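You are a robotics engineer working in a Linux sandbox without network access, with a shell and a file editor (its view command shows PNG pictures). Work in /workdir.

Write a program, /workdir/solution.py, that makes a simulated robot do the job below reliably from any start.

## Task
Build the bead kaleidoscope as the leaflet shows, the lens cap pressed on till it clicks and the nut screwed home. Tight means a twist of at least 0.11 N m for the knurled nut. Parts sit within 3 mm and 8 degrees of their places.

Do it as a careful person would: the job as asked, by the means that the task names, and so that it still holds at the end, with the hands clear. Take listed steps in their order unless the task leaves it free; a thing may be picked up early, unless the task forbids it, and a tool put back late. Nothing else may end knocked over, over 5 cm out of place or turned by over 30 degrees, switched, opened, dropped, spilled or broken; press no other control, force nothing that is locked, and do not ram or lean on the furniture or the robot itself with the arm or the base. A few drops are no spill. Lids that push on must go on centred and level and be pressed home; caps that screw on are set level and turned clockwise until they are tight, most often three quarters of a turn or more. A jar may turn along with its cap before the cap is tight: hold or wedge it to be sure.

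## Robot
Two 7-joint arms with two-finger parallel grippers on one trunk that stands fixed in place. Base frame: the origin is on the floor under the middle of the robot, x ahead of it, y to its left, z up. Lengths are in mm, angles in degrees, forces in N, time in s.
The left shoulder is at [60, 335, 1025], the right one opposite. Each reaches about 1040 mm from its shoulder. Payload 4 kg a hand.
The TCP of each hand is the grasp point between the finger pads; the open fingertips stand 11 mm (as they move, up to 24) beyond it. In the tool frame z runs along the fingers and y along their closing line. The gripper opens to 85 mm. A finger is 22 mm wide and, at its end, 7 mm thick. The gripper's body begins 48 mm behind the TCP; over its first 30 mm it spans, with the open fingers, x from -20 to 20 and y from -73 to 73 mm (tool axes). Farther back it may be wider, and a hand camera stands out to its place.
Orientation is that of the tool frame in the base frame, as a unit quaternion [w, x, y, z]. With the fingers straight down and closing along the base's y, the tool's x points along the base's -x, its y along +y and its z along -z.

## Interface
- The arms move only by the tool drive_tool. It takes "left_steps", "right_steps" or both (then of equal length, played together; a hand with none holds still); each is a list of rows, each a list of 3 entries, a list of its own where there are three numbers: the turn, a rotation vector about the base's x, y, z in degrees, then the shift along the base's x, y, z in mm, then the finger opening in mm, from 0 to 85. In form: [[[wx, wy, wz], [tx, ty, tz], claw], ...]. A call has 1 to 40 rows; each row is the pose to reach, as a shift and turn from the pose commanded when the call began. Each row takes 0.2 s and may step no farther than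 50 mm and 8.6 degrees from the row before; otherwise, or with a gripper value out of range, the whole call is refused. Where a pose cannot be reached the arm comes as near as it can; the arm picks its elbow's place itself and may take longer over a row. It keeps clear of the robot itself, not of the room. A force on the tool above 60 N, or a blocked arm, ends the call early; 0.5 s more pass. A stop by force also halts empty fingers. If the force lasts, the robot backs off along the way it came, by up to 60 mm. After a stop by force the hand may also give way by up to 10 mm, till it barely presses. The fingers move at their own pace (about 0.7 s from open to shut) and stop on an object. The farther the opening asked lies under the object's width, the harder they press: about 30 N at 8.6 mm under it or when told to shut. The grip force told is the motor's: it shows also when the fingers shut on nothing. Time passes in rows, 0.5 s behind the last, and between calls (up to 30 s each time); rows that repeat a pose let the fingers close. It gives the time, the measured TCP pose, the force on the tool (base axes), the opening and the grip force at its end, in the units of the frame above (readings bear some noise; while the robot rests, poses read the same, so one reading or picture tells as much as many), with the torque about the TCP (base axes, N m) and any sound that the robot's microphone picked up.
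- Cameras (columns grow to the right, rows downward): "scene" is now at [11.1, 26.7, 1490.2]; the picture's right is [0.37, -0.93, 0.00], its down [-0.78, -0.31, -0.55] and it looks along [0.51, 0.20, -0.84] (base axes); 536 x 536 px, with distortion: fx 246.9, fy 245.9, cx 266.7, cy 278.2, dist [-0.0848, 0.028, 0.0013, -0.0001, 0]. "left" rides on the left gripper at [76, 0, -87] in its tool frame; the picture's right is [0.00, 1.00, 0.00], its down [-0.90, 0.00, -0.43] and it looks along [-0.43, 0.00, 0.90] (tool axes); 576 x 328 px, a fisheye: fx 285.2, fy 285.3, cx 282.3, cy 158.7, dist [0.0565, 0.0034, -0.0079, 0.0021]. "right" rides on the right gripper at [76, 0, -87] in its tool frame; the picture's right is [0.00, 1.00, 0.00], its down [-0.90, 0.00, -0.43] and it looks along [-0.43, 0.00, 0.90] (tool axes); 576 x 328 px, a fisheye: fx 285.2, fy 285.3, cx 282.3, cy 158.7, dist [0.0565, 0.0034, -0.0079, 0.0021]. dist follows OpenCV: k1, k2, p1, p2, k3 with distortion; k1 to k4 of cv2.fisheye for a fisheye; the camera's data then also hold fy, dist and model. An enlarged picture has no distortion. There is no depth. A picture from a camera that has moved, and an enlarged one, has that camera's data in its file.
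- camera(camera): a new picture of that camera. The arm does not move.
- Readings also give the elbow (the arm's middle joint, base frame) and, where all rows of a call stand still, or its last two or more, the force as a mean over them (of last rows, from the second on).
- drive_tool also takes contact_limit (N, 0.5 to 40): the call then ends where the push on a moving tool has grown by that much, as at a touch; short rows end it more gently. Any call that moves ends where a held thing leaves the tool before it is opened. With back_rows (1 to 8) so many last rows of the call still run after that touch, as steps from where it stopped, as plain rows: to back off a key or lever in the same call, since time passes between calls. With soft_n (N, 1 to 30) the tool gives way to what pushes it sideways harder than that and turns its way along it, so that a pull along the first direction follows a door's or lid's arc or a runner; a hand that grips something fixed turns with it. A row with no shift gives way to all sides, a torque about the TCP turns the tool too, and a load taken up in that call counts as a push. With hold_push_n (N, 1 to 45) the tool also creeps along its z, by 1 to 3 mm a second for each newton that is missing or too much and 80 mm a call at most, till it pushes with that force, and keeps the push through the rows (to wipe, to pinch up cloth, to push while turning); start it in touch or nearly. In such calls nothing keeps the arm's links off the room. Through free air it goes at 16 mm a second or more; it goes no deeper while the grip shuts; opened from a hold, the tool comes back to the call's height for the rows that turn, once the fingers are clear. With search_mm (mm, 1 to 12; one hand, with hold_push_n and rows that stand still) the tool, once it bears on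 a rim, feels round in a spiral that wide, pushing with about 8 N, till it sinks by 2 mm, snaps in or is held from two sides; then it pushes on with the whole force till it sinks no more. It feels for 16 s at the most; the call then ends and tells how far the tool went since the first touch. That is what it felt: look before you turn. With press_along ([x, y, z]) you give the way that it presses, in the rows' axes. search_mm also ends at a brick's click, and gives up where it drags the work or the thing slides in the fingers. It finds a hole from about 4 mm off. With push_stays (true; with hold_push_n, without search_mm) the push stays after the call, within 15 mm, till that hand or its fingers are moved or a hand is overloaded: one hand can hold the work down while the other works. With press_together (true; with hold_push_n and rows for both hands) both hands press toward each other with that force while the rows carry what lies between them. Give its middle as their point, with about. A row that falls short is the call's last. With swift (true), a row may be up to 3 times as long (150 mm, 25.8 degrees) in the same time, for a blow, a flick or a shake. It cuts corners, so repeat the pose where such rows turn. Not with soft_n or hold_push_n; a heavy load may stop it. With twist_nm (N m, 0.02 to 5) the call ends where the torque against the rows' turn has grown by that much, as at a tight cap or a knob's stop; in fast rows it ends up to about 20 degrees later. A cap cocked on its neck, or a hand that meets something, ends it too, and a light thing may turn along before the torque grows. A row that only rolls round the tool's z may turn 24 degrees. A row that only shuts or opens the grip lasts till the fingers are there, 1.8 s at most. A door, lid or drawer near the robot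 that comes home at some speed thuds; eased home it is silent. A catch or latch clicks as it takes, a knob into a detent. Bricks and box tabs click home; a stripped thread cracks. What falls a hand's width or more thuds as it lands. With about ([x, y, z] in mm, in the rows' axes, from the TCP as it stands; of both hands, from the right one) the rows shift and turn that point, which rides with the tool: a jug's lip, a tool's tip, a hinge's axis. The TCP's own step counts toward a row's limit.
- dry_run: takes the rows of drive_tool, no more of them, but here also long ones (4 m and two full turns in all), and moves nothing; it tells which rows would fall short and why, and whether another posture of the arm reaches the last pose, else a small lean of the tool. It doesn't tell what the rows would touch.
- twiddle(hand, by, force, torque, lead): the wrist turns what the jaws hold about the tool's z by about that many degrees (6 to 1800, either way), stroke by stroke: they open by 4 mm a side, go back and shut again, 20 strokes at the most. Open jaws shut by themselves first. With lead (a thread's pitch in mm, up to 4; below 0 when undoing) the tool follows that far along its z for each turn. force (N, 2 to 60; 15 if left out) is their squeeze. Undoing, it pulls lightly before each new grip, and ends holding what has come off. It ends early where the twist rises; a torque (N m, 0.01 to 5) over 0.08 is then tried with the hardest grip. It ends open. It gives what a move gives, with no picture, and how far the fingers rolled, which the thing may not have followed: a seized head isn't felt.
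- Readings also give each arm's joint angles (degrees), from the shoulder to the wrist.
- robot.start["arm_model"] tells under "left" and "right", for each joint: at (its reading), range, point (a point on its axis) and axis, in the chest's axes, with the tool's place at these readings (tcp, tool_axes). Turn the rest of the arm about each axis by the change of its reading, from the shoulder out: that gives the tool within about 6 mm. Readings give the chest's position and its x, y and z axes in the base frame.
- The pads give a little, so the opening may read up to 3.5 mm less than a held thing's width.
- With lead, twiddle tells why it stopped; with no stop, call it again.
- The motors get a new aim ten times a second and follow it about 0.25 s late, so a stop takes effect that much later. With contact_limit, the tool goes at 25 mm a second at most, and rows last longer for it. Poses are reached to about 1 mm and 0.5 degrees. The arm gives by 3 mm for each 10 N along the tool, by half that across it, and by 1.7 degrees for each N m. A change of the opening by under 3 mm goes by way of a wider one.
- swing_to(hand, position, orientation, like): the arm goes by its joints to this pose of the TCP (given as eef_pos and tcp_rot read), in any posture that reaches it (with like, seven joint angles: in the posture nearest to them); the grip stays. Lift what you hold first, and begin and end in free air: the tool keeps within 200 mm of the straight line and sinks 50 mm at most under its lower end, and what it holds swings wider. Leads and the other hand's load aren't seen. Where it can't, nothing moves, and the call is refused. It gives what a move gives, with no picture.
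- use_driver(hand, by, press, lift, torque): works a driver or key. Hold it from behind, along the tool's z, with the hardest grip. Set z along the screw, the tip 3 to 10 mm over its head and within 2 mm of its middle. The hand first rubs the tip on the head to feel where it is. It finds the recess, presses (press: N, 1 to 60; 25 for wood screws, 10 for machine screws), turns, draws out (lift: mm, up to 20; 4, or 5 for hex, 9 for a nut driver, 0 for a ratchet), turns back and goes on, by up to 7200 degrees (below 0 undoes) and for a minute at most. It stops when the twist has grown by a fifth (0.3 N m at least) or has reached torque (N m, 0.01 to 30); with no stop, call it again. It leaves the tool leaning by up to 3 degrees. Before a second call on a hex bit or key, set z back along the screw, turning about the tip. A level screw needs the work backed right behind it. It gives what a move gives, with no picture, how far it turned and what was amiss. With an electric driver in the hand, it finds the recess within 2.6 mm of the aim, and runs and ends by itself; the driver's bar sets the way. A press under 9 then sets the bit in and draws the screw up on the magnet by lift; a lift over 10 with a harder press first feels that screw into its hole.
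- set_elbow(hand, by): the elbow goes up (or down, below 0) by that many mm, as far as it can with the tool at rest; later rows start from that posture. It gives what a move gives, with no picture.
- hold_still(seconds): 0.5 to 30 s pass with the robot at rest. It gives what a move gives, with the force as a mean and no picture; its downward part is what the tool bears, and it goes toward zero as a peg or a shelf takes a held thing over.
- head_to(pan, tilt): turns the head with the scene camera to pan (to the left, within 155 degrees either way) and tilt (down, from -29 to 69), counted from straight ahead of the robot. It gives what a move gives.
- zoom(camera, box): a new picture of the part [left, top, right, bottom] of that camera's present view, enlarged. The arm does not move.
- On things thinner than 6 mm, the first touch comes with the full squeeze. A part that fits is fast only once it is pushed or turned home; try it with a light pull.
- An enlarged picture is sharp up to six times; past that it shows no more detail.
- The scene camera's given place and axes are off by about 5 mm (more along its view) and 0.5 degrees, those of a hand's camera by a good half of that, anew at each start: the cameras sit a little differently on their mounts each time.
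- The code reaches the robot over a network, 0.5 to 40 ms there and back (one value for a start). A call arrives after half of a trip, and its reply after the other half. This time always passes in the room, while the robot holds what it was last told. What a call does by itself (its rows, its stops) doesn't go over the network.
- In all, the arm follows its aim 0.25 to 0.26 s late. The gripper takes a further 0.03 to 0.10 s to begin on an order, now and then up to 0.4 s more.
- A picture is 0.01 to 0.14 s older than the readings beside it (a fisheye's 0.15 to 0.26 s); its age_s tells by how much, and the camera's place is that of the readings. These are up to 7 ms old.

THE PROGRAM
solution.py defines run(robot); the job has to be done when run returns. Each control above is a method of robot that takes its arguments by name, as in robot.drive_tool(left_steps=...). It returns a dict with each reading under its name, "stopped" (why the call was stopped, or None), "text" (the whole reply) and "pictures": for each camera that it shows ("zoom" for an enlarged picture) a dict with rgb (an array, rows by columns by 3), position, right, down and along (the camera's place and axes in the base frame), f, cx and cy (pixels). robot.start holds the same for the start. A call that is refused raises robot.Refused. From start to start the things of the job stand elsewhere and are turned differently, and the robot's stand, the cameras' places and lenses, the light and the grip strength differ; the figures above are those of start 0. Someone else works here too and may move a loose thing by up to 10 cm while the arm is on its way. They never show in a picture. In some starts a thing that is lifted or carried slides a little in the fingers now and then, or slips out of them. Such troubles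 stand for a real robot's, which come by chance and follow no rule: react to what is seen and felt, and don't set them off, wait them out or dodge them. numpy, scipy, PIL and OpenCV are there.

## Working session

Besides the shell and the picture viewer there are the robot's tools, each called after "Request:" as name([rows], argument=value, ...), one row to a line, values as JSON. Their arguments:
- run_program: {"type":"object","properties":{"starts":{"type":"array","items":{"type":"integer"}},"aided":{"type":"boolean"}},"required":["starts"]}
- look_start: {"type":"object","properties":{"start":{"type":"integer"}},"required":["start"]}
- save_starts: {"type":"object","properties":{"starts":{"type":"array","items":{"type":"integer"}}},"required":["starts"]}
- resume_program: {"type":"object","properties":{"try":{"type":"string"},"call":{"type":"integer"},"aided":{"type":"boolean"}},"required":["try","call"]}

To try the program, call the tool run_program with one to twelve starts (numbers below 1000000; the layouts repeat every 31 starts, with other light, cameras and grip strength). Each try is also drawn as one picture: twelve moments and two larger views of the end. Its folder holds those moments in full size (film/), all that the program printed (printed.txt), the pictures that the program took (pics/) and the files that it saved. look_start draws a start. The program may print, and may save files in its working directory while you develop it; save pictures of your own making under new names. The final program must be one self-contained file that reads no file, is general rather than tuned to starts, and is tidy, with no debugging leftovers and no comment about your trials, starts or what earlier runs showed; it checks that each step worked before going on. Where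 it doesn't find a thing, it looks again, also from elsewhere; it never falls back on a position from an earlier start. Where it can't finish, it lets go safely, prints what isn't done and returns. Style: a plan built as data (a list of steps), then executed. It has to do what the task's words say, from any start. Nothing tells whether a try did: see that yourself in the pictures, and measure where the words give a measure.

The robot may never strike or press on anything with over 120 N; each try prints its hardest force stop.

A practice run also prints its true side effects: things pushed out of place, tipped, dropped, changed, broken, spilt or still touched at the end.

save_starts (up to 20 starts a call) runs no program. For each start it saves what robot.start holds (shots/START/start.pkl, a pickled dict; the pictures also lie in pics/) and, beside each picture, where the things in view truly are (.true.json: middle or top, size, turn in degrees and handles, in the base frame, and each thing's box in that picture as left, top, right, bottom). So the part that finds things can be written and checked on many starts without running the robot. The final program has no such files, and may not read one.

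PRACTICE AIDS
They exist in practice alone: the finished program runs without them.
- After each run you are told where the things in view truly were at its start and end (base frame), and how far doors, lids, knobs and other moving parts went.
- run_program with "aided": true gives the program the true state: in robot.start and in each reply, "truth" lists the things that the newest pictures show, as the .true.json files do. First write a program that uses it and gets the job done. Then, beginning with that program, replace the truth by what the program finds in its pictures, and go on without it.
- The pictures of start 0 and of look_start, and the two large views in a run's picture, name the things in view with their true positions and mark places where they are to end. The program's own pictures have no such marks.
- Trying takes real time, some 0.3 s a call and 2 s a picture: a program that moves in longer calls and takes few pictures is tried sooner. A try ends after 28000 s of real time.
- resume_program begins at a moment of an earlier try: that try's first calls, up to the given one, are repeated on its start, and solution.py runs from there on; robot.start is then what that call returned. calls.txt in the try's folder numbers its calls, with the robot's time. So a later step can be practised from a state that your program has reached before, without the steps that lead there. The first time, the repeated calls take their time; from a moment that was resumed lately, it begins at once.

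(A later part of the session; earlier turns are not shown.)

```bash
cd /workdir/dev; cat src/30_board.py src/35_parts.py
```

```text
# ---------------------------------------------------------------- the bead board

DESK_HEIGHT = 740.0                  # of any desk, roughly; the views of the board then tell it exactly
FELT_HALF = np.array([243.0, 123.0])
RIM_WIDTH, RIM_HEIGHT = 7.0, 3.5
FELT_OVER_DESK = 9.0
FELT_EDGE = polygon([[*(FELT_HALF * sign), 3] for sign in ((1, 1), (-1, 1), (-1, -1), (1, -1))], count=80)


def blueness(rgb):
    return (rgb[..., 2] - rgb[..., 0]) / (rgb.sum(axis=-1) + 30.0)


def find_board(view):
    """The board's pose (x along it, y away from the robot): the rectangle of its size
    that is most blue against its surround. None if there is no such thing in view."""
    step = 5.0
    grid = level_grid(standing([650, 100, DESK_HEIGHT]), (600, 900), step)
    blue = blueness(view.colours(grid))
    patch = level_grid(standing([0, 0, 0]), 320, step)
    best, board = 0.09, None
    for yaw in np.arange(0, 180, 2.0):
        beyond = (np.abs(patch @ turn([0, 0, yaw]))[..., :2] - FELT_HALF).max(axis=2)
        inside, around = (beyond < 0) & (beyond > -40), (beyond >= 0) & (beyond < 30)
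        contrast = cv2.filter2D(blue, -1, inside / inside.sum() - around / around.sum())
        if contrast.max() > best:
            at = grid.reshape(-1, 3)[contrast.argmax()]
            best, board = contrast.max(), standing(at, yaw if heading(yaw + 90) @ at > 0 else yaw - 180)
    return board


# ---------------------------------------------------------------- the parts

AXLE_OFFSET, AXLE_HEIGHT = 28.6, 157.0
MOUTH_HEIGHT, BOSS_HEIGHT = 99.0, 97.0
PRISM_LENGTH = 78.0


def triangle(radius, height):
    return polygon([radius * heading(yaw) + height * UP for yaw in (0, 120, 240)])


def colour_between(view, pose, inner, outer, height):
    """Mean colour of what shows of a level annulus."""
    points = pose(rings(*((r, height) for r in np.linspace(inner, outer, 6))).points)
    return np.average(view.colours(points), axis=0, weights=view.shows(points) + 1e-6)


def plain_grey(view, pose):
    colours = view.colours(pose(rings((2, PRISM_LENGTH), (4, PRISM_LENGTH)).points))
    return abs(blueness(colours.mean(axis=0))) < 0.14 and colours.std(axis=0).mean() < 30


def white_in_brass(view, pose):
    lens, rim = colour_between(view, pose, 0, 11, 12), colour_between(view, pose, 15, 19, 12)
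    return lens[2] > rim[2] + 15 and blueness(rim) < -0.05


def white_with_hole(view, pose):
    face, hole = colour_between(view, pose, 4.6, 5.6, 14), colour_between(view, pose, 0, 2, 14)
    return abs(blueness(face)) < 0.13 and hole.sum() < 0.9 * face.sum()


def blue_beads(view, pose):
    return blueness(colour_between(view, pose, 18, 33, 6)) > 0


def red_beads(view, pose):
    red, green, blue = colour_between(view, pose, 18, 33, 6)
    return red > 1.3 * max(green, blue)


def brass_with_hole(view, pose):
    face, hole = colour_between(view, pose, 6, 11, 15), colour_between(view, pose, 0, 2, 15)
    return blueness(face) < -0.05 and hole.sum() < 0.9 * face.sum()


def dark_inside(view, pose):
    return colour_between(view, pose, 0, 12, 16)[0] < colour_between(view, pose, 17, 21, 16)[0]


@dataclass(frozen=True)
class Grip:
    pitch: float           # the tool's lean
    low: float             # the fingertips' height over the part's underside
    cost: float


def leaning_grips(*lows):
    """Best is the lean at which the camera looks straight down on the held part."""
    return tuple(Grip(pitch, low, cost + 2 * rank) for rank, low in enumerate(lows)
                 for pitch, cost in ((36, 0), (25, 1), (10, 2.5), (48, 3)))


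@dataclass(eq=False)
class Part:
    name: str
    columns: tuple         # its bulk as upright cylinders: (x, radius, top)
    face: Outline          # edges in one level plane: what is searched for
    outline: Outline       # all edges seen from above: what is measured by
    looks: object = None   # tells by colour whether an outline found is this part
    width: float = 0.0     # between the fingers
    grips: tuple = ()
    seat: tuple = (0, 0, 0)    # its place in the tube's frame, whose x points at the axle
    yaws: tuple = (0,)

    @property
    def radius(self):
        return max(radius for _, radius, _ in self.columns)

    @property
    def height(self):
        return max(top for _, _, top in self.columns)

    def hull(self):
        return rings((self.radius + 1, 0), (self.radius + 1, self.height), count=16).points


WHEEL = dict(columns=((0, 38, 5), (0, 9, 17)), face=rings((38, 5), (36, 5)),
             outline=rings((38, 5), (36, 5), (9, 17), (4.25, 17), (3.3, 16.1)), width=18, grips=leaning_grips(8))
TUBE = Part("tube", ((0, 31, 6), (0, 17.2, MOUTH_HEIGHT), (AXLE_OFFSET, 6, BOSS_HEIGHT), (AXLE_OFFSET, 3, AXLE_HEIGHT)),
            rings((17.2, 99), (14.4, 99)), rings((17.2, 99), (15.2, 99), (14.05, 97.8)), width=34.4,
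            grips=(Grip(15, 84, 0), Grip(28, 82, 0.5), Grip(4, 84, 2), Grip(60, 55, 4)))
PRISM = Part("mirror prism", ((0, 13.2, PRISM_LENGTH),), triangle(12.9, PRISM_LENGTH),
             triangle(13.15, PRISM_LENGTH - 0.3) + triangle(12.4, PRISM_LENGTH), plain_grey,
             19.8, leaning_grips(60), (0, 0, 20), tuple(range(0, 120, 6)))
CAP = Part("lens cap", ((0, 20.5, 12),), rings((20.4, 12), (13.3, 12)),
           rings((20.5, 11), (19.6, 12), (13.8, 12), (13.1, 11.3)), white_in_brass,
           41, leaning_grips(2, 5.5), (0, 0, 91))
COLLAR = Part("spacer collar", ((0, 6.5, 14),), rings((6.5, 14), (3.5, 14)),
              rings((6.5, 14), (4.1, 14), (3.3, 13.2), (3.3, 0.8)), white_with_hole,
              13, leaning_grips(2, 6), (AXLE_OFFSET, 0, 97.5))
BLUE_WHEEL = Part("blue wheel", looks=blue_beads, seat=(AXLE_OFFSET, 0, 112), **WHEEL)
RED_WHEEL = Part("red wheel", looks=red_beads, seat=(AXLE_OFFSET, 0, 129), **WHEEL)
NUT = Part("knurled nut", ((0, 13.2, 15),), rings((12.8, 15), (3.5, 15)),
           rings((12.95, 14.2), (12.15, 15), (4.28, 15), (3.35, 14.1)), brass_with_hole,
           26, (Grip(0, 2, -8), Grip(0, 6, -6)) + leaning_grips(2, 6), (AXLE_OFFSET, 0, 146))
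RING = Part("wooden ring", ((0, 23, 16),), rings((23, 16), (15.5, 16)), rings((23, 16), (15.5, 16)), dark_inside)
LOOSE_PARTS = (BLUE_WHEEL, RED_WHEEL, CAP, NUT, PRISM, COLLAR)
FOOT = rings((31, 3))
```

```bash
cd /workdir/dev; cat src/38_bench.py src/40_hand.py
```

```text
# ---------------------------------------------------------------- what is known of the desk

class Bench:
    """The board, where each thing stands, and which parts are on the tube."""

    def __init__(self, board):
        self.board, self.places, self.fitted, self.dismissed = board, {}, [TUBE], []

    def loose(self):
        return [part for part in LOOSE_PARTS if part not in self.fitted]

    def beyond_felt(self, points):
        return (np.abs(self.board.inverse()(points)[..., :2]) - FELT_HALF).max(axis=-1)

    def level(self, at):
        """The height of the felt or the desk at this place."""
        return self.board.at[2] - (FELT_OVER_DESK if self.beyond_felt(at) > RIM_WIDTH else 0)

    def tube_columns(self):
        return [(x + part.seat[0], radius, top + part.seat[2])
                for part in self.fitted for x, radius, top in part.columns]

    def columns(self, without=None):
        """Everything that stands on the desk, as rows of x, y, top and radius."""
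        return np.array([[*pose([x, 0, top]), radius] for part, pose in self.places.items() if part is not without
                         for x, radius, top in (self.tube_columns() if part is TUBE else part.columns)]).reshape(-1, 4)

    def gaps(self, points, without=None):
        """How far these points keep from each thing, from the board's rim and from the leaflet behind it."""
        columns = self.columns(without)
        aside = flat(points[:, None, :2] - columns[:, :2]) - columns[:, 3]
        things = np.maximum(aside, points[:, 2:] - columns[:, 2]).min(axis=0)
        _, across, up = self.board.inverse()(points).T
        rim = np.maximum(np.abs(self.beyond_felt(points) - RIM_WIDTH / 2) - RIM_WIDTH / 2, up - RIM_HEIGHT)
        leaflet = np.where(up < 275, FELT_HALF[1] + 25 + 0.25 * up - across, np.inf)
        return np.array([*things, rim.min(), leaflet.min()])

    def set_on_surface(self, view, part, pose, lift=0.0):
        """The pose moved along the line of sight till the part stands on what is under it."""
        up = (part.face.points[:, 2].mean() + lift) * UP
        return Pose(view.onto_level(pose.at + up, self.level(pose.at) + up[2]) - up, pose.axes)

    def sight_part(self, view, part, middle, half):
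        """(match, pose) of the best upright sighting of a loose part, or None."""
        found = []
        for pose in view.search(part.face, part.yaws, middle, half, 4):
            pose = self.set_on_surface(view, part, pose)
            if part.looks(view, pose) and not self.ruled_out(part, pose):
                pose = fit([view], part.face, pose, "xyc" if part is PRISM else "xy", (0.6,))
                found.append((view.match(part.face.placed(pose), 0.5), pose))
        return max((seen for seen in found if seen[0] > 0.66), key=lambda seen: seen[0], default=None)

    def ruled_out(self, part, pose):
        return any(other is part and flat(at - pose.at) < 6 for other, at in self.dismissed)

    def unhidden(self, view, pose, outline):
        """What the tube and the parts on it leave in sight of an outline in the tube's frame."""
        camera, points = pose.inverse()(view.pose.at), outline.points
        keep = np.ones(len(points), bool)
        for x, radius, top in self.tube_columns():
            under = top - points[:, 2]
            crossing = points + (camera - points) * (under / (camera[2] - points[:, 2]))[:, None]
            keep &= (under < 3.5) | (flat(crossing - [x, 0, 0]) > radius - 0.3)
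        return outline.where(keep)

    def axle_outline(self, view, pose):
        """What shows of the axle and of the topmost part on it, in the tube's frame."""
        outline, bottom = rings((6, BOSS_HEIGHT), x=AXLE_OFFSET, count=40), BOSS_HEIGHT
        for part in self.fitted:
            if part.seat[0]:
                outline, bottom = part.face.placed(standing(part.seat)), part.seat[2] + part.height
        if bottom < AXLE_HEIGHT:
            outline += rings((1.9, AXLE_HEIGHT), (2.8, AXLE_HEIGHT - 1), x=AXLE_OFFSET, count=24)
            outline += flanks(pose.inverse()(view.pose.at), AXLE_OFFSET, 2.9, bottom, AXLE_HEIGHT - 1)
        return self.unhidden(view, pose, outline)

    def tube_outline(self, view, pose):
        """What shows of the tube and the parts on it, in the tube's frame."""
        outline = FOOT + (CAP.outline.placed(standing(CAP.seat)) if CAP in self.fitted else TUBE.outline)
        if NUT in self.fitted:
            outline += RED_WHEEL.face.placed(standing(RED_WHEEL.seat))
        return self.unhidden(view, pose, outline) + self.axle_outline(view, pose)

    def tube_match(self, view, pose):
        return view.match(self.tube_outline(view, pose).placed(pose), 0.5)

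    def sight_tube(self, view, middle, half):
        """(match, pose) of the tube with what is on it, or None: first its widest top, then its turn."""
        top = [part for part in self.fitted if part not in (PRISM, COLLAR, NUT)][-1]
        seat, known, found = standing(top.seat), self.places.get(TUBE), []

        def support(there):
            usual = known is not None and flat(there.at - known.at) < 8 and abs(wrap(there.yaw - known.yaw)) < 12
            return around.evidence(self.tube_outline(view, there).placed(there), 1.0) * (1.5 if usual else 1)

        for pose in view.search(top.face.placed(standing(top.seat[2] * UP)), (0,), middle, half, 4):
            pose = self.set_on_surface(view, top, pose, top.seat[2]).shifted(top.seat[2] * UP)
            pose = fit([view], top.face, pose, "xy", (0.6,))
            if view.match(top.face.placed(pose), 0.5) > 0.55:
                body = rings((top.radius + 2 if top.seat[0] else 23, top.face.points[0, 2]))
                around = view.without(pose((body if top.seat[0] else body + rings((33, 3 - top.seat[2]))).points))
                pose = max((standing(pose.at, yaw) * seat.inverse() for yaw in range(0, 360, 3)), key=support)
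                pose = fit([view], self.tube_outline(view, pose), pose, "xyc", (0.6, 0.3))
                if top.seat[0] or view.match(FOOT.placed(pose), 0.9) > 0.5:
                    found.append((self.tube_match(view, pose), pose))
        return max((seen for seen in found if seen[0] > 0.5), key=lambda seen: seen[0], default=None)

    def shows_at_seat(self, view, part, tube):
        return any(view.match(part.face.placed(pose), 0.5) > 0.42 and (part is NUT or part.looks(view, pose))
                   for pose in view.search(part.face, part.yaws, tube(part.seat), 3, 1))

    def mask(self, view, part):
        """Keep a known thing from being taken for another one in this view."""
        for x, radius, top in self.tube_columns() if part is TUBE else part.columns:
            view.hide(self.places[part](rings((0.7 * radius, top), x=x, count=12).points))

    def note(self, views, parts):
        """Take from these views where these things stand. Returns those that were seen."""
        seen = []
        for part in (TUBE, *LOOSE_PARTS, RING):
            sightings = []
            for view in views if part in parts else ():
                middle = view.onto_level(view.pose([0, 0, 100]), self.board.at[2])
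                half = 0.6 * view.pixel_size(middle) * view.rgb.shape[0]
                sightings.append(self.sight_tube(view, middle, half) if part is TUBE
                                 else self.sight_part(view, part, middle, half))
            if any(sightings):
                self.places[part] = max(filter(None, sightings), key=lambda seen: seen[0])[1]
                seen.append(part)
            for view in views if any(sightings) or part is TUBE and TUBE in self.places else ():
                self.mask(view, part)
        return seen
# ---------------------------------------------------------------- the arms

WRIST_BEHIND_TCP = 309.0
WRIST_NEAREST, WRIST_FARTHEST = 275.0, 712.0


def fingertip(opening):
    """How far the fingertips stand beyond the TCP."""
    return float(np.interp(opening, [0, 14, 28, 40, 56, 70, 85], [23.8, 24.2, 23.7, 22.4, 19.5, 15.8, 10.8]))


def finger_corners(opening):
    corners = np.array([[x, opening / 2 + y, z] for x in (-12.5, 12.5) for y, z in
                        ((-1.5, -40), (-1.5, fingertip(opening) + 1.5), (9, fingertip(opening) + 1.5), (24, -40))])
    return corners, corners * [1, -1, 1]


@lru_cache(None)
def hand_bulk(opening):
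    """Points that fill the fingers, the gripper, its camera and the wrist, in the tool frame."""
    y, tip = opening / 2, fingertip(opening)
    boxes = [((-11, 11), (y, y + 7.5), (tip - 19, tip), 4), ((-11, 11), (y, y + 15), (tip - 38, tip - 19), 7),
             ((-17, 17), (y, y + 32), (tip - 60, tip - 38), 9), ((-20, 20), (0, 70), (-95, -48), 10),
             ((-38, 38), (0, 43), (-142, -80), 14), ((-46, 46), (0, 46), (-310, -142), 23),
             ((55, 95), (0, 18), (-110, -72), 10), ((40, 85), (0, 47), (-190, -140), 16)]
    half = np.vstack([list(product(*(np.linspace(a, b, int((b - a) / step) + 2) for a, b in sides)))
                      for *sides, step in boxes])
    return np.vstack([half, half * [1, -1, 1]])


def between(start, goal, shares):
    twist = turn_of(goal.axes @ start.axes.T)
    return [Pose(start.at + share * (goal.at - start.at), turn(share * twist) @ start.axes) for share in shares]


class Hand:
    """One arm and its gripper. aim is the pose last commanded, pose the one last measured."""

    def __init__(self, robot, side):
        self.robot, self.side, self.sounds = robot, side, ""
        self.shoulder = np.add(robot.start["chest position"], robot.start["arm_model"][side]["point"][1])
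        self.read(robot.start)
        self.aim, self.opening = self.pose, min(self.width, 85.0)

    def read(self, reply):
        def value(name):
            return np.array(reply[f"{self.side}_{name}"], float)
        self.pose = Pose(value("eef_pos"), Rotation.from_quat(np.roll(value("tcp_rot"), -1)).as_matrix())
        self.force, self.torque = value("contact_force"), value("wrist_torque")
        self.width, self.joints = float(value("gripper_width")), value("joint angles")
        self.stopped = reply["stopped"]
        self.sounds += str(reply.get("heard", ""))

    def azimuth(self, point):
        return bearing(point - self.shoulder)

    def wrist_distance(self, pose):
        return float(np.linalg.norm(pose([0, 0, -WRIST_BEHIND_TCP]) - self.shoulder))

    def reaches(self, *poses):
        return all(WRIST_NEAREST <= self.wrist_distance(pose) <= WRIST_FARTHEST for pose in poses)

    def within_reach(self, pose):
        """The pose, moved level toward or away from the shoulder as far as it takes."""
        outward = heading(self.azimuth(pose([0, 0, -WRIST_BEHIND_TCP])))
        options = (pose.shifted(way * by * outward) for by in range(0, 600, 4) for way in (1, -1))
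        return next((option for option in options if self.reaches(option)), pose)

    def drive(self, poses, **options):
        """One call through these poses. True if it ran to its end."""
        rows = [[turn_of(pose.axes @ self.aim.axes.T).tolist(), (pose.at - self.aim.at).tolist(), float(self.opening)]
                for pose in poses]
        self.read(self.robot.drive_tool(**{f"{self.side}_steps": rows}, **options))
        off = max(np.linalg.norm(self.pose.at - poses[-1].at), 2 * angle_between(self.pose, poses[-1]))
        arrived = not self.stopped and (off < 3.5 or np.linalg.norm(self.force) > 6)
        self.aim = poses[-1] if arrived else self.pose
        return arrived

    def move(self, goal, step=45.0, **options):
        """A straight move that starts and ends softly, at most step mm a row. True if it arrived."""
        count = int(np.pi / 2 * max(np.linalg.norm(goal.at - self.aim.at) / step, angle_between(self.aim, goal) / 8)) + 1
        poses = between(self.aim, goal, (1 - np.cos(np.arange(1, count + 1) * np.pi / count)) / 2) + [goal]
        return all(self.drive(poses[first:first + 40], **options) for first in range(0, len(poses), 40))

    def go(self, goal, **options):
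        if not (self.move(goal, **options) or not self.stopped and self.move(goal, **options)):
            raise Trouble(f"the {self.side} hand did not get through ({self.stopped or 'out of reach'})")

    def feel(self, by, step, limit=3.0):
        """A slow, even move that ends at a touch. True if it touched."""
        count = min(40, int(np.linalg.norm(by) / step) + 1)
        poses = between(self.aim, self.aim.shifted(by), np.arange(1, count + 1) / count)
        return not self.drive(poses, contact_limit=limit)

    def roll(self, angle, pivot, step, lead=0.0, **options):
        """Turn clockwise about an upright axis, sinking by lead mm a turn. Returns the angle turned."""
        start, before = self.aim, self.pose
        angles = np.linspace(0, angle, int(abs(angle) / step) + 2)[1:]
        poses = [start.turned(-a, pivot).shifted(-lead * a / 360 * UP) for a in angles]
        if self.drive(poses, **options):
            return angle
        return np.sign(angle) * ((np.sign(angle) * (tool_yaw(before) - tool_yaw(self.pose)) + 5) % 360 - 5)

    def set_fingers(self, opening):
        self.opening = float(np.clip(opening, 0, 85))
        self.drive([self.aim] * 2)

    def swing(self, goal, like):
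        """Go by the joints, into the posture nearest to like."""
        quaternion = np.roll(Rotation.from_matrix(goal.axes).as_quat(), 1)
        self.read(self.robot.swing_to(hand=self.side, position=goal.at.tolist(),
                                      orientation=quaternion.tolist(), like=[float(a) for a in like]))
        self.aim = self.pose
        self.go(goal)

    def swing_elbow_up(self, goal):
        ahead = self.azimuth(goal.at)
        self.swing(goal, [-ahead, 20, 0, 100, 0, 45, wrap(ahead - tool_yaw(goal))])


class Eye:
    """The camera on a hand."""

    def __init__(self, hand):
        self.hand, self.lens = hand, hand.robot.start["pictures"][hand.side]
        self.mount = measure_mount(self.lens)
        self.offset = (given_pose(self.lens) * MOUNT.inverse()).at - hand.pose.at

    def zoom(self, points, margin=6):
        """An enlarged picture that holds these points."""
        pixels = View(self.lens, self.hand.pose * self.mount).project(points).reshape(-1, 2)
        size = np.array(self.lens["rgb"].shape[1::-1])
        half = np.clip(np.ptp(pixels, axis=0).max() / 2 + margin, 48, size.min() / 2)
        middle = np.clip((pixels.min(axis=0) + pixels.max(axis=0)) / 2, half, size - half)
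        box = [int(edge) for edge in (*(middle - half), *(middle + half))]
        picture = self.hand.robot.zoom(camera=self.hand.side, box=box)["pictures"]["zoom"]
        view = View(picture, (given_pose(picture) * MOUNT.inverse() * self.mount).shifted(-self.offset))
        for finger in finger_corners(self.hand.width):
            view.hide(self.hand.pose(finger))
        return view
```

```bash
cd /workdir/dev; cat src/50_grasps.py; cat spy.py
```

```text
# ---------------------------------------------------------------- choosing grasps and places

CLEAR_HEIGHT = AXLE_HEIGHT + 22      # over the felt: whatever travels keeps above this
YAW_PLAY = 125.0                     # how far the wrist is turned from straight ahead, at most


@dataclass
class Grasp:
    grip: Grip
    yaw: float
    opening: float

    def tool(self, part, pose):
        """The tool's pose for this grasp on a part standing at pose."""
        yaw, middle = self.yaw, pose.at
        if part is PRISM:            # one finger on a face, the other on the edge opposite
            yaw += wrap(pose.yaw + 90 - yaw, 60)
            middle = middle + 3.3 * heading(max((pose.yaw + corner for corner in (0, 120, 240)),
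                                                key=lambda edge: abs(heading(edge) @ heading(yaw + 90))))
        axes = tool_frame(yaw, self.grip.pitch)
        lowest_corner = middle + self.grip.low * UP - max(2, 11 - self.grip.pitch / 4) * heading(yaw)
        return Pose(lowest_corner - axes @ [-11, 0, fingertip(part.width)], axes)


def crowding(gaps):
    """The cost of passing so close to things; infinite if too close."""
    return np.inf if gaps.min() < 1 else 0.25 * np.sum(np.maximum(7 - gaps, 0) ** 2)


def choose_grasp(bench, hand, part):
    """The grasp that keeps best clear of everything and that the arm reaches with ease."""
    pose = bench.places[part]
    ahead, options = hand.azimuth(pose.at), []
    yaws = pose.yaw + 90 + np.arange(0, 360, 60 if part is PRISM else 10)
    for grip, yaw, play in product(part.grips, yaws, (16, 8)):
        twist = abs(wrap(yaw - ahead))
        cost = grip.cost + twist / 40 + (play < 16)
        if part is TUBE:
            cost += abs(wrap(yaw - pose.yaw)) / 30
        if twist <= YAW_PLAY - grip.pitch:
            options.append((cost, Grasp(grip, yaw, part.width + play)))
    best, choice = np.inf, None
    for cost, grasp in sorted(options, key=lambda option: option[0]):
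        tool = grasp.tool(part, pose)
        if cost < best and hand.reaches(tool, tool.shifted(CLEAR_HEIGHT * UP * (part is not TUBE))):
            cost += crowding(bench.gaps(tool(hand_bulk(grasp.opening))))
            if cost < best:
                best, choice = cost, grasp
    if choice is None:
        raise Trouble(f"there is no room to take hold of the {part.name}")
    return choice


def spot_cost(bench, hand, part, at):
    """How badly a place suits a part: it should be at easy reach and leave room round the others."""
    cost = (max(abs(flat(at - hand.shoulder) - 555) - 25, 0) / 30) ** 2
    cost += max(bench.board.inverse()(at)[1] - 30, 0) / 20
    for other, pose in bench.places.items():
        if other is not part:
            room = flat(at - pose.at) - part.radius - other.radius
            wanted = 15 if other is RING else 75 if TUBE in (part, other) else 35
            cost += np.inf if room < 10 else (max(wanted - room, 0) / 18) ** 2
    return cost if bench.beyond_felt(at) < -part.radius - 8 else np.inf


def free_spots(bench, hand, part, start):
    """Places on the felt for a part that comes from start, best first."""
    spots = level_grid(bench.board, FELT_HALF, 12).reshape(-1, 3)
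    costs = np.array([spot_cost(bench, hand, part, at) + flat(at - start) / 150 for at in spots])
    return [spots[index] for index in np.argsort(costs) if np.isfinite(costs[index])]




# ======== dev only
import pickle, time, sys, builtins
np.set_printoptions(precision=1, suppress=True, linewidth=200)
TRUTH = {}; SAID = []
NAMES = {TUBE: 'kaleidoscope tube', PRISM: 'mirror prism', CAP: 'lens cap', COLLAR: 'spacer collar', BLUE_WHEEL: 'blue bead wheel', RED_WHEEL: 'red bead wheel', NUT: 'knurled nut'}
_log = open('trace.txt', 'w'); _t0 = time.time(); SPY = []
def log(*a):
    builtins.print('%3d %4.0f %4.0f' % (SPY[0].n, SPY[0].t, time.time() - _t0), ' '.join(map(str, a)).replace('array', '').replace('np.float64', '').replace("'", '').replace('Grasp(grip=Grip', ''), file=_log, flush=True)
def print(*a):
    log('##', *a)
    if not str(a[0]).startswith((' ', 'Done')):
        builtins.print(SPY[0].n, *[str(x)[:150] for x in a]); SAID.append(a[0])
        if SAID.count(a[0]) >= 3 or 'nowhere' in a[0]: raise Enough
def tru(part):
    t = TRUTH.get(NAMES.get(part))
    if not t: return None
    at = np.array([*t['centre'][:2], t['foot_top_z'][0]], float)
    if part is PRISM: at -= 3.3 * heading(t['yaw'])
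    if part is TUBE: at -= 1.85 * heading(t['yaw'])
    return at, t['yaw'], t['tilt']
class Spy:
    def __init__(s, r):
        s.r = r; s.start = r.start; s.Refused = r.Refused; s.n = 0; s.t = 0; s.take(r.start); SPY.append(s)
    def take(s, r):
        for t in r.get('truth', []): TRUTH[t['name']] = dict(t, seen=s.n)
        s.t = r.get('t', s.t)
    def __getattr__(s, name):
        def f(**kw):
            if time.time() - _t0 > 2100: raise Enough
            r = getattr(s.r, name)(**kw); s.n += 1; s.take(r)
            if name != 'zoom':
                h = 'right' if 'right_steps' in kw or kw.get('hand') == 'right' else 'left'
                log(' .', h[0], len(kw.get(h + '_steps', [])), *[(k[:5], v) for k, v in kw.items() if k in ('contact_limit', 'twist_nm')], r[h + '_eef_pos'], 'F', r[h + '_contact_force'], 'Tz', r[h + '_wrist_torque'][2],
                    'w', r[h + '_gripper_width'], 'j', np.round(r[h + '_joint angles']).astype(int), (r['stopped'] or '')[8:60], r.get('heard', ''))
            return r
        return f
_zoom = Eye.zoom
_count = [0]
def zoom(self, *a, **k):
    v = _zoom(self, *a, **k)
    by = sys._getframe(1).f_code.co_name
    if by == 'look_down': by = sys._getframe(2).f_code.co_name
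    lens = {k: x for k, x in v.lens.items() if k != 'rgb'}
    B = BUILDER[0]; st = None
    if B.bench: st = dict(board=(B.bench.board.at, B.bench.board.axes), fitted=[p.name for p in B.bench.fitted], places={p.name: (x.at, x.axes) for p, x in B.bench.places.items()},
                          load=B.load and (B.load.part.name, B.load.pose.at, B.load.pose.axes))
    pickle.dump(dict(lens=lens, png=cv2.imencode('.png', v.lens['rgb'])[1], at=v.pose.at, axes=v.pose.axes, tcp=(self.hand.pose.at, self.hand.pose.axes),
                     width=self.hand.width, truth=dict(TRUTH), call=self.hand.robot.n, state=st, by=by), open('view%03d.pkl' % _count[0], 'wb'))
    log('view', _count[0], by)
    _count[0] += 1
    return v
Eye.zoom = zoom
def after(cls, name, say):
    f = getattr(cls, name)
    def g(self, *a, **k):
        before = self.load and self.load.pose.at.copy() if cls is Builder else None
        r = f(self, *a, **k); say(self, a, r, before); return r
    setattr(cls, name, g)
def err(part, pose):
    t = tru(part)
    return (pose.at, round(pose.yaw)) + ((('err', pose.at - t[0], round(wrap(pose.yaw - t[1], 120 if part is PRISM else 360)) if part in (TUBE, PRISM) else '', 'tilt', t[2]),) if t else ())
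after(Bench, 'note', lambda s, a, r, b: log('noted', *[(p.name[:6], s.places[p].at.round().astype(int)) for p in r]))
after(Builder, 'locate_tube', lambda s, a, r, b: log('TUBE', *err(TUBE, r)))
after(Builder, 'look_closely', lambda s, a, r, b: log('close', a[0].name, *err(a[0], r)))
after(Builder, 'take', lambda s, a, r, b: log('TOOK', a[0].name, s.load.grasp, s.load.pose.at))
after(Builder, 'measure_load', lambda s, a, r, b: log('load', s.load.pose.at, 'moved', s.load.pose.at - b, *err(s.load.part, s.hand.pose * s.load.pose)))
after(Builder, 'measure_seat', lambda s, a, r, b: log('seat', r, 'match %.2f' % a[0].match((s.bench.axle_outline(a[0], s.bench.places[TUBE]) if s.load.part.seat[0] else TUBE.outline).placed(s.bench.places[TUBE]), .3), *err(TUBE, s.bench.places[TUBE])))
after(Builder, 'lower', lambda s, a, r, b: log('lowered', r, 'height %.1f' % s.load_height(a[0]), tru(s.load.part), tru(TUBE)))
after(Builder, 'is_seated', lambda s, a, r, b: log('SEATED', a[0].name, r, *err(TUBE, s.bench.places[TUBE]), tru(a[0])))
after(Builder, 'tighten', lambda s, a, r, b: log('twist', s.twist))
for st in PLAN:
    st.do, st.check = getattr(Builder, st.do.__name__), getattr(Builder, st.check.__name__)
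BUILDER = []
_init = Builder.__init__
def init(self, robot): BUILDER.append(self); _init(self, robot)
Builder.__init__ = init
_run = run
class Enough(BaseException): pass
def run(robot):
    try: _run(Spy(robot))
    except Enough: builtins.print('ABORTED')
    builtins.print('twist %.2f wall %.0f' % (BUILDER[0].twist, time.time() - _t0))
```

```bash
cd /workdir/dev; cat src/60_builder.py
```

```text
# ---------------------------------------------------------------- the work

HOLDER_POSTURE = [45, 65, 0, 90, 0, -40, 0]
HOLDER_PITCH = 68.0
SURVEYS = [[(-230, 0), (-75, -10), (80, -10), (215, 0)],          # places to look at, in the board's frame
           [(260, -100), (100, -120), (-60, -120), (-220, -120), (-370, -60)],
           [(-370, 90), (-170, 90), (0, 90), (170, 90), (350, 50)]]
NUT_LEAD, NUT_TWIST, NUT_STROKE = 1.0, 0.16, 280.0


@dataclass
class Load:
    """A part in the fingers, and its pose in the tool frame."""
    part: Part
    pose: Pose
    grasp: Grasp


class Builder:
    """The left hand builds and looks; the right hand holds the tube against the nut's twist."""

    def __init__(self, robot):
        self.robot = robot
        self.hand, self.holder = Hand(robot, "left"), Hand(robot, "right")
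        self.eye = Eye(self.hand)
        self.bench, self.load, self.holder_rest = None, None, None
        self.twist, self.nut_axis = 0.0, None

    # ------------------------------------------------ getting about

    def lowest_point(self, tool):
        points = [tool(hand_bulk(round(self.hand.width)))]
        if self.load:
            points.append((tool * self.load.pose)(self.load.part.hull()))
        return np.vstack(points)[:, 2].min()

    def raised(self, tool):
        """The pose lifted, if need be, till hand and load pass over everything."""
        lack = self.bench.board.at[2] + CLEAR_HEIGHT - self.lowest_point(tool)
        return self.hand.within_reach(tool.shifted(max(lack, 0) * UP))

    def rise(self):
        top = self.raised(self.hand.aim)
        if top.at[2] > self.hand.aim.at[2] + 8:
            self.hand.go(top)

    def travel(self, goal):
        """Up, then across to a pose that is high enough, turning the wrist by way of straight ahead."""
        hand = self.hand
        self.rise()
        twists = [wrap(tool_yaw(pose) - hand.azimuth(pose.at)) for pose in (hand.aim, goal)]
        if abs(twists[1] - twists[0]) > 120:
            hand.go(hand.within_reach(hand.aim.turned(-twists[0], hand.aim.at)))
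        hand.go(goal)

    def over(self, point, height, behind):
        """The tool's pose with its camera looking straight down from above and behind a point."""
        ahead = self.hand.azimuth(point)
        yaw = ahead + np.clip(wrap(self.bench.board.yaw + 90 - ahead), -35, 35)
        axes = tool_frame(yaw, 25.5)
        return self.hand.within_reach(Pose(point + height * UP - behind * heading(yaw) - axes @ MOUNT.at, axes))

    # ------------------------------------------------ looking

    def look_down(self, tool, points, margin):
        """Go to a high pose and take a picture that holds these points."""
        hand = self.hand
        self.rise()
        if not self.load:
            hand.opening = 85.0
        self.travel(self.raised(tool))
        if abs(hand.joints[2]) > 55:
            hand.swing_elbow_up(hand.aim)
        view = self.eye.zoom(points, margin)
        if self.load:
            view.hide((hand.pose * self.load.pose)(self.load.part.hull()))
        return view

    def overlook(self, point, half=175, behind=60):
        """A picture from high above of the desk round a point."""
        tool = self.over(point, 420, 170 if self.load else behind)
        return self.look_down(tool, point + half * np.array([heading(tool_yaw(tool) + a) for a in range(0, 360, 90)]), 0)

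    def look_at_tube(self, behind):
        """A picture from above the tube, in which the axle stands out against the felt."""
        tube = self.bench.places[TUBE]
        return self.look_down(self.over(tube([-behind, 0, 0]), 320, 0),
                              tube((FOOT + rings((38, 135), x=AXLE_OFFSET)).points), 10)

    def note(self, views, wanted):
        """Update the places of the loose parts and of the wanted thing. True if that was seen."""
        parts = [part for part in self.bench.loose() if not self.load or part is not self.load.part]
        return wanted in self.bench.note(views, parts + [wanted] + [RING] * (RING not in self.bench.places))

    def find(self, part):
        """Look where the part was last seen, then everywhere else."""
        bench = self.bench
        behind = 0 if part is TUBE and BLUE_WHEEL not in bench.fitted else 60
        for _ in range(3):
            if part in bench.places and self.note([self.overlook(bench.places[part].at, 140, behind)], part):
                return
            bench.places.pop(part, None)
            if not any(self.note([self.overlook(bench.board([*spot, 0]))], part)
                       for survey in SURVEYS for spot in survey):
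                break
        raise Trouble(f"the {part.name} is nowhere to be seen")

    def locate_tube(self):
        """The tube's exact pose, wherever it has got to."""
        bench = self.bench
        for _ in range(2):
            if TUBE in bench.places:
                view = self.look_at_tube(45 if CAP in bench.fitted else 10)
                seen = bench.sight_tube(view, bench.places[TUBE].at, 45)
                if seen:
                    bench.places[TUBE] = seen[1]
                    return seen[1]
            self.find(TUBE)
        raise Trouble("the tube cannot be made out")

    def look_closely(self, part):
        """The part's exact pose, from just above it."""
        guess = self.bench.places[part]
        view = self.eye.zoom(guess(part.hull()), 22)
        if part is TUBE:
            pose = nudge(view, TUBE.outline, guess, 6)
            seen = view.match(TUBE.outline.placed(pose), 0.5) > 0.5
        else:
            seen, pose = self.bench.sight_part(view, part, guess.at, 10) or (False, None)
        if not seen:
            self.bench.dismissed.append((part, guess.at))
            raise Trouble(f"the {part.name} is not where it was seen")
        pose = self.bench.places[part] = fit([view], part.outline, pose, "xyc" if part is PRISM else "xy")
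        return pose

    # ------------------------------------------------ taking and putting down

    def take(self, part):
        hand = self.hand
        if part is not TUBE:
            self.find(part)
        grasp = choose_grasp(self.bench, hand, part)
        tool = grasp.tool(part, self.bench.places[part])
        standoff = (part.height - grasp.grip.low + 14) * UP
        hand.opening = grasp.opening
        self.travel(self.raised(tool))
        hand.go(hand.within_reach(tool.shifted(standoff)), contact_limit=6)
        pose = self.look_closely(part)
        tool = grasp.tool(part, pose)
        hand.go(tool.shifted(standoff - 6 * UP))
        if hand.feel(tool.at - hand.aim.at, 3, 4):
            if hand.pose.at[2] > tool.at[2] + 3:
                raise Trouble(f"the fingers met something on their way down to the {part.name}")
            hand.move(hand.aim.shifted(UP))
        hand.set_fingers(part.width - 10)
        if abs(hand.width - part.width) > 3:
            raise Trouble(f"the fingers did not close on the {part.name}")
        in_tool = hand.pose.inverse() * pose
        in_tool.at[1] = (tool.inverse() * pose).at[1]
        self.load = Load(part, in_tool, grasp)
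        del self.bench.places[part]
        hand.go(hand.aim.shifted(10 * UP), step=6)
        self.check_load()

    def check_load(self):
        if abs(self.hand.width - self.load.part.width) > 4:
            raise Trouble(f"the {self.load.part.name} slipped from the fingers")

    def release(self):
        self.hand.set_fingers(self.hand.width + 12)
        self.load = None

    def low_route(self, goal):
        """Poses that carry the load to goal as low as is safe, or None."""
        hand, load = self.hand, self.load
        if crowding(self.bench.gaps(goal(hand_bulk(load.grasp.opening)))) > 8 or not hand.reaches(goal):
            return None
        bulk = np.vstack([hand_bulk(round(hand.width))[::3], load.pose(load.part.hull())])
        base = max(goal.at[2], hand.aim.at[2] - 10)
        for lift in (12, 30, 95, CLEAR_HEIGHT):
            ends = [Pose(np.append(pose.at[:2], base + lift), pose.axes) for pose in (hand.aim, goal)]
            way = between(*ends, np.linspace(0, 1, 14))
            if hand.reaches(*way) and all(self.bench.gaps(pose(bulk)).min() > 5 for pose in way):
                return ends
        return None

    def put_down(self):
        """Stand the load on a free place; the tube with its axle away from both arms."""
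        hand, load = self.hand, self.load
        start = hand.aim * load.pose
        for spot in free_spots(self.bench, hand, load.part, start.at)[:150:3]:
            ahead = hand.azimuth(spot)
            yaw = tool_yaw(hand.aim) + self.axle_yaw(spot) - start.yaw if load.part is TUBE else ahead
            play = YAW_PLAY - load.grasp.grip.pitch
            twist = np.clip(wrap(yaw - ahead), -play, play)
            goal = hand.aim.turned(ahead + twist - tool_yaw(hand.aim), start.at).shifted(spot - start.at)
            route = self.low_route(goal)
            if route:
                break
        else:
            raise Trouble(f"there is no free place for the {load.part.name}")
        hand.go(route[0], step=25)
        hand.go(route[1], step=25)
        hand.go(goal.shifted(10 * UP), step=25)
        hand.feel(-14 * UP, 1.2)
        self.bench.places[load.part] = standing(spot, (hand.pose * load.pose).yaw)
        self.release()

    def axle_yaw(self, at):
        return (self.hand.azimuth(at) + self.holder.azimuth(at)) / 2

    # ------------------------------------------------ putting a part on the tube

    def facing(self, tube):
        """The tool's yaw for work on the tube: toward the axle, as far as the wrist allows."""
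        ahead = self.hand.azimuth(tube.at)
        return ahead + np.clip(wrap(tube.yaw - ahead), -90, 90)

    def hover_pose(self):
        """The load above the axle's height, drawn back so that the camera sees past it to its seat."""
        hand, load, tube = self.hand, self.load, self.bench.places[TUBE]
        yaw = self.facing(tube)
        back = max(1.8 * load.part.radius, 24 if load.part.seat[0] else 38) + max(load.grasp.grip.pitch - 36, 0) / 3
        axes = turn([0, 0, yaw - tool_yaw(hand.aim)]) @ hand.aim.axes
        underside = tube([load.part.seat[0], 0, AXLE_HEIGHT + 18]) - back * heading(yaw)
        return Pose(underside - axes @ load.pose.at, axes)

    def measure_load(self, view):
        """Where the load sits now; it may have slid down in the fingers."""
        part, guess, options = self.load.part, self.hand.pose * self.load.pose, []
        for slid in np.arange(0, 11, 1.5):
            pose = nudge(view, part.outline, guess.shifted(-slid * UP), 3.2)
            pose = fit([view], part.outline, pose, "xyc" if part is PRISM else "xy", (0.3, 0.15))
            match = view.match(part.outline.placed(pose), 0.2)
            options.append((match - 0.012 * slid - 0.03 * flat(pose.at - guess.at), pose))
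        score, pose = max(options, key=lambda option: option[0])
        if score < 0.25:
            raise Trouble(f"the {part.name} lies askew in the fingers")
        self.load.pose = self.hand.pose.inverse() * pose
        view.hide(pose(part.hull()))

    def measure_seat(self, view):
        """The foot of the axis that the load goes onto; None if the tube is not where it was."""
        guess, seat = self.bench.places[TUBE], self.load.part.seat[0]
        outline = self.bench.axle_outline(view, guess) if seat else TUBE.outline
        tube = fit([view], outline, nudge(view, outline, guess, 5.6), "xy", (0.3, 0.15))
        if view.match(outline.placed(tube), 0.3) < 0.4:
            return None
        self.bench.places[TUBE] = tube
        return tube([seat, 0, 0])

    def line_up(self):
        """Measure load and seat in one picture. Returns the foot of the seat's axis."""
        for _ in range(3):
            self.travel(self.hover_pose())
            self.check_load()
            part, tube = self.load.part, self.bench.places[TUBE]
            load = (self.hand.pose * self.load.pose)(rings((min(part.radius, 20) + 4, part.height)).points)
            seat = rings((14, AXLE_HEIGHT), (14, BOSS_HEIGHT), x=AXLE_OFFSET) if part.seat[0] else rings((24, MOUTH_HEIGHT))
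            view = self.eye.zoom(np.vstack([load, tube(seat.points)]))
            self.measure_load(view)
            foot = self.measure_seat(view)
            if foot is not None:
                return foot
            self.find(TUBE)
        raise Trouble("the tube cannot be made out from close by")

    def load_height(self, foot):
        return (self.hand.pose * self.load.pose).at[2] - foot[2]

    def lower(self, foot, entrance, deep_enough):
        """Bring the load over its seat and down till it rests. True if it got that deep."""
        hand, load = self.hand, self.load
        above = hand.pose.shifted(foot - (hand.pose * load.pose).at)
        hand.go(above.shifted((AXLE_HEIGHT + 16) * UP), step=20)
        hand.move(above.shifted((entrance + 10) * UP), contact_limit=3)
        for push in (3, 5, 9):
            touched = hand.feel((load.part.seat[2] - 4 - self.load_height(foot)) * UP, 1.6, push)
            self.check_load()
            if not touched or self.load_height(foot) < deep_enough:
                return touched
        slid = self.load_height(foot) - entrance
        if -3 < slid < 12:           # it rests on the entrance, which tells its true height
            load.pose = hand.pose.inverse() * (hand.pose * load.pose).shifted(-slid * UP)
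        return False

    def mount(self, entrance, deep_enough):
        for _ in range(3):
            foot = self.line_up()
            if self.lower(foot, entrance, deep_enough):
                return foot
        raise Trouble(f"the {self.load.part.name} does not go into place")

    # ------------------------------------------------ the steps

    def survey(self, _):
        board = find_board(View(self.robot.start["pictures"]["scene"]))
        for pan in (0, 45, -45):
            if board is None:
                self.robot.head_to(pan=pan, tilt=50)
                board = find_board(View(self.robot.camera(camera="scene")["pictures"]["scene"]))
        if board is None:
            raise Trouble("the bead board is nowhere to be seen")
        self.bench = bench = Bench(board)
        side = self.holder.azimuth(board.at) - 25
        self.holder_rest = Pose(self.holder.shoulder + 620 * heading(side), tool_frame(side, HOLDER_PITCH))
        self.holder.swing(self.holder_rest, HOLDER_POSTURE)
        self.hand.swing_elbow_up(self.over(board([*SURVEYS[0][0], 0]), 420, 60))
        views = [self.overlook(board([*spot, 0])) for spot in SURVEYS[0]]
        bench.board = fit(views, FELT_EDGE, board, "xyzc", (8, 4, 2, 1, 0.5))
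        self.note(views, TUBE)
        for part in (TUBE, *LOOSE_PARTS):
            if part not in bench.places:
                self.find(part)

    def stand_tube(self, part):
        self.locate_tube()
        if not self.tube_stands_well(part):
            self.take(part)
            self.put_down()
            self.locate_tube()

    def slide_on(self, part):
        self.take(part)
        self.hand.sounds = ""
        entrance = AXLE_HEIGHT if part.seat[0] else MOUTH_HEIGHT
        self.mount(entrance, entrance - (3 if part is CAP else 15))
        self.release()

    def press_home(self, part):
        """Press on the cap's rim with both fingertips."""
        hand, tube = self.hand, self.bench.places[TUBE]
        above = Grasp(Grip(36, part.height + 10, 0), self.facing(tube), 0).tool(part, tube * standing(part.seat))
        hand.opening = 28.0
        self.travel(self.raised(above))
        hand.go(above, contact_limit=5)
        hand.feel(-25 * UP, 0.7, 22)
        hand.go(above)

    def start_nut(self, part):
        """Set the nut on the axle, turn it back, then on by one stroke, and try it with a light pull."""
        hand = self.hand
        self.take(part)
        if self.load.grasp.grip.pitch:
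            self.put_down()
            self.take(part)
        self.line_up()
        self.hold_tube()
        self.mount(AXLE_HEIGHT, AXLE_HEIGHT - 2)
        axis = (hand.aim * self.load.pose).at
        hand.roll(wrap(tool_yaw(hand.aim) - hand.azimuth(axis)) - NUT_STROKE / 2, axis, 8)
        hand.roll(NUT_STROKE, axis, 8, NUT_LEAD, twist_nm=0.08)
        if not hand.feel(5 * UP, 0.5):
            raise Trouble("the nut has not caught its thread")
        self.release()
        self.bench.fitted.append(part)
        self.nut_axis = axis

    def hold_tube(self):
        holder, tube = self.holder, self.bench.places[TUBE]
        axes = tool_frame(holder.azimuth(tube.at), HOLDER_PITCH)
        grip = Pose(tube([0, 0, 48]) - 8 * axes[:, 2], axes)
        holder.opening = 62.0
        holder.go(holder.within_reach(grip.shifted(-150 * axes[:, 2] + 60 * UP)))
        holder.go(grip.shifted(-70 * axes[:, 2]))
        holder.go(grip, contact_limit=5)
        holder.set_fingers(TUBE.width - 14)
        if abs(holder.width - TUBE.width) > 4:
            raise Trouble("the right hand did not get hold of the tube")

    def let_go_of_tube(self):
        holder = self.holder
        if np.linalg.norm(holder.pose.at - self.holder_rest.at) > 20:
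            holder.set_fingers(62)
            holder.move(holder.aim.shifted(-70 * holder.aim.axes[:, 2]), step=20)
            holder.move(holder.within_reach(holder.aim.shifted(-80 * holder.aim.axes[:, 2] + 60 * UP)))
            holder.move(self.holder_rest)

    def screw_home(self, part):
        """Spin the nut down the thread, stroke by stroke, till it is tight."""
        hand = self.hand
        if self.nut_axis is None:
            self.nut_axis = self.locate_tube()(part.seat)
            self.hold_tube()
        ahead = hand.azimuth(self.nut_axis)
        grip = Pose(np.append(self.nut_axis[:2], self.bench.places[TUBE].at[2] + part.seat[2] + fingertip(part.width)),
                    tool_frame(ahead - NUT_STROKE / 2, 0))
        hand.opening = part.width + 14
        if angle_between(hand.aim, grip) > 30:
            self.travel(self.raised(grip))
        for _ in range(14):
            hand.go(grip.turned(tool_yaw(hand.aim) - tool_yaw(grip), grip.at), contact_limit=5)
            hand.roll(wrap(tool_yaw(hand.aim) - ahead) - NUT_STROKE / 2, grip.at, 23)
            hand.set_fingers(part.width - 10)
            if abs(hand.width - part.width) > 4:
                raise Trouble("the fingers did not close on the nut")
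            hand.roll(NUT_STROKE, grip.at, 23, NUT_LEAD, twist_nm=0.08)
            tight = hand.stopped and self.tighten()
            hand.set_fingers(part.width + 14)
            if tight:
                return self.let_go_of_tube()
        raise Trouble("the nut turns without getting tight")

    def tighten(self):
        """Turn on by small steps and read the twist. True once it is high enough."""
        hand = self.hand
        for _ in range(10):
            hand.roll(2.5, hand.aim.at, 1.5)
            twists = []
            for _ in range(3):
                hand.drive([hand.aim])
                twists.append(hand.torque[2])
            self.twist = float(np.mean(twists))
            if self.twist > NUT_TWIST:
                return True
        return False

    def clear_hands(self, _):
        self.let_go_of_tube()
        self.travel(self.over(self.bench.places[TUBE].at, 420, 150))

    # ------------------------------------------------ the checks

    def all_found(self, _):
        return self.bench is not None and all(part in self.bench.places for part in (TUBE, *LOOSE_PARTS))

    def tube_stands_well(self, _):
        tube = self.bench.places.get(TUBE)
        if tube is None or abs(wrap(tube.yaw - self.axle_yaw(tube.at))) > 35:
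            return False
        best = free_spots(self.bench, self.hand, TUBE, tube.at)[0]
        return spot_cost(self.bench, self.hand, TUBE, tube.at) < spot_cost(self.bench, self.hand, TUBE, best) + 3

    def is_seated(self, part):
        """Look at the tube from above: is the part on it, at its height?"""
        bench = self.bench
        if part in bench.places:
            return False
        if TUBE not in bench.places:
            self.find(TUBE)
        before = list(bench.fitted)
        for behind in (45, 75):
            view = self.look_at_tube(behind)
            bench.fitted = before + [part] * (part not in before)
            seen = bench.sight_tube(view, bench.places[TUBE].at, 45)
            if seen and bench.shows_at_seat(view, part, seen[1]):
                bench.places[TUBE] = seen[1]
                return True
            bench.fitted = before
        return False

    def has_clicked(self, _):
        return "snap" in self.hand.sounds or "click" in self.hand.sounds

    def is_started(self, part):
        return part in self.bench.fitted

    def is_tight(self, part):
        return self.twist > NUT_TWIST and self.is_seated(part)

    def hands_are_clear(self, _):
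        return all(flat(hand.pose.at - self.bench.places[TUBE].at) > 100 for hand in (self.hand, self.holder))

    def recover(self):
        """After a mishap: both hands let go safely and draw back."""
        if self.bench is None:
            return
        self.nut_axis = None
        if self.holder_rest:
            self.let_go_of_tube()
        if self.load and abs(self.hand.width - self.load.part.width) < 4:
            self.rise()
            self.put_down()
        self.release()
        self.rise()


# ---------------------------------------------------------------- the plan

@dataclass
class Step:
    title: str
    do: object
    check: object
    part: Part = None
    tries: int = 5


PLAN = [
    Step("find the board and the parts", Builder.survey, Builder.all_found, tries=2),
    Step("stand the tube within easy reach", Builder.stand_tube, Builder.tube_stands_well, TUBE),
    Step("slide the mirror prism into the tube", Builder.slide_on, Builder.is_seated, PRISM),
    Step("set the lens cap on the tube", Builder.slide_on, Builder.is_seated, CAP),
    Step("press the lens cap on till it clicks", Builder.press_home, Builder.has_clicked, CAP, tries=3),
    Step("put the spacer collar on the axle", Builder.slide_on, Builder.is_seated, COLLAR),
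    Step("put the blue wheel on the axle", Builder.slide_on, Builder.is_seated, BLUE_WHEEL),
    Step("put the red wheel on the axle", Builder.slide_on, Builder.is_seated, RED_WHEEL),
    Step("start the knurled nut on its thread", Builder.start_nut, Builder.is_started, NUT),
    Step("screw the knurled nut home", Builder.screw_home, Builder.is_tight, NUT, tries=3),
    Step("take both hands away", Builder.clear_hands, Builder.hands_are_clear),
]


def carry_out(builder, step):
    """Try a step till its check holds. True if it does."""
    mishaps = (Trouble, builder.robot.Refused)
    for _ in range(step.tries):
        try:
            try:
                step.do(builder, step.part)
            except mishaps as mishap:
                print(f"{step.title}: {mishap}")
                builder.recover()
            if step.check(builder, step.part):
                return True
        except mishaps as mishap:
            print(f"{step.title}: {mishap}")
    return False


def run(robot):
    builder = Builder(robot)
    for number, step in enumerate(PLAN):
        if not carry_out(builder, step):
            print("Not done:", "; ".join(left.title for left in PLAN[number:]))
            return
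        print("Done:", step.title)
```

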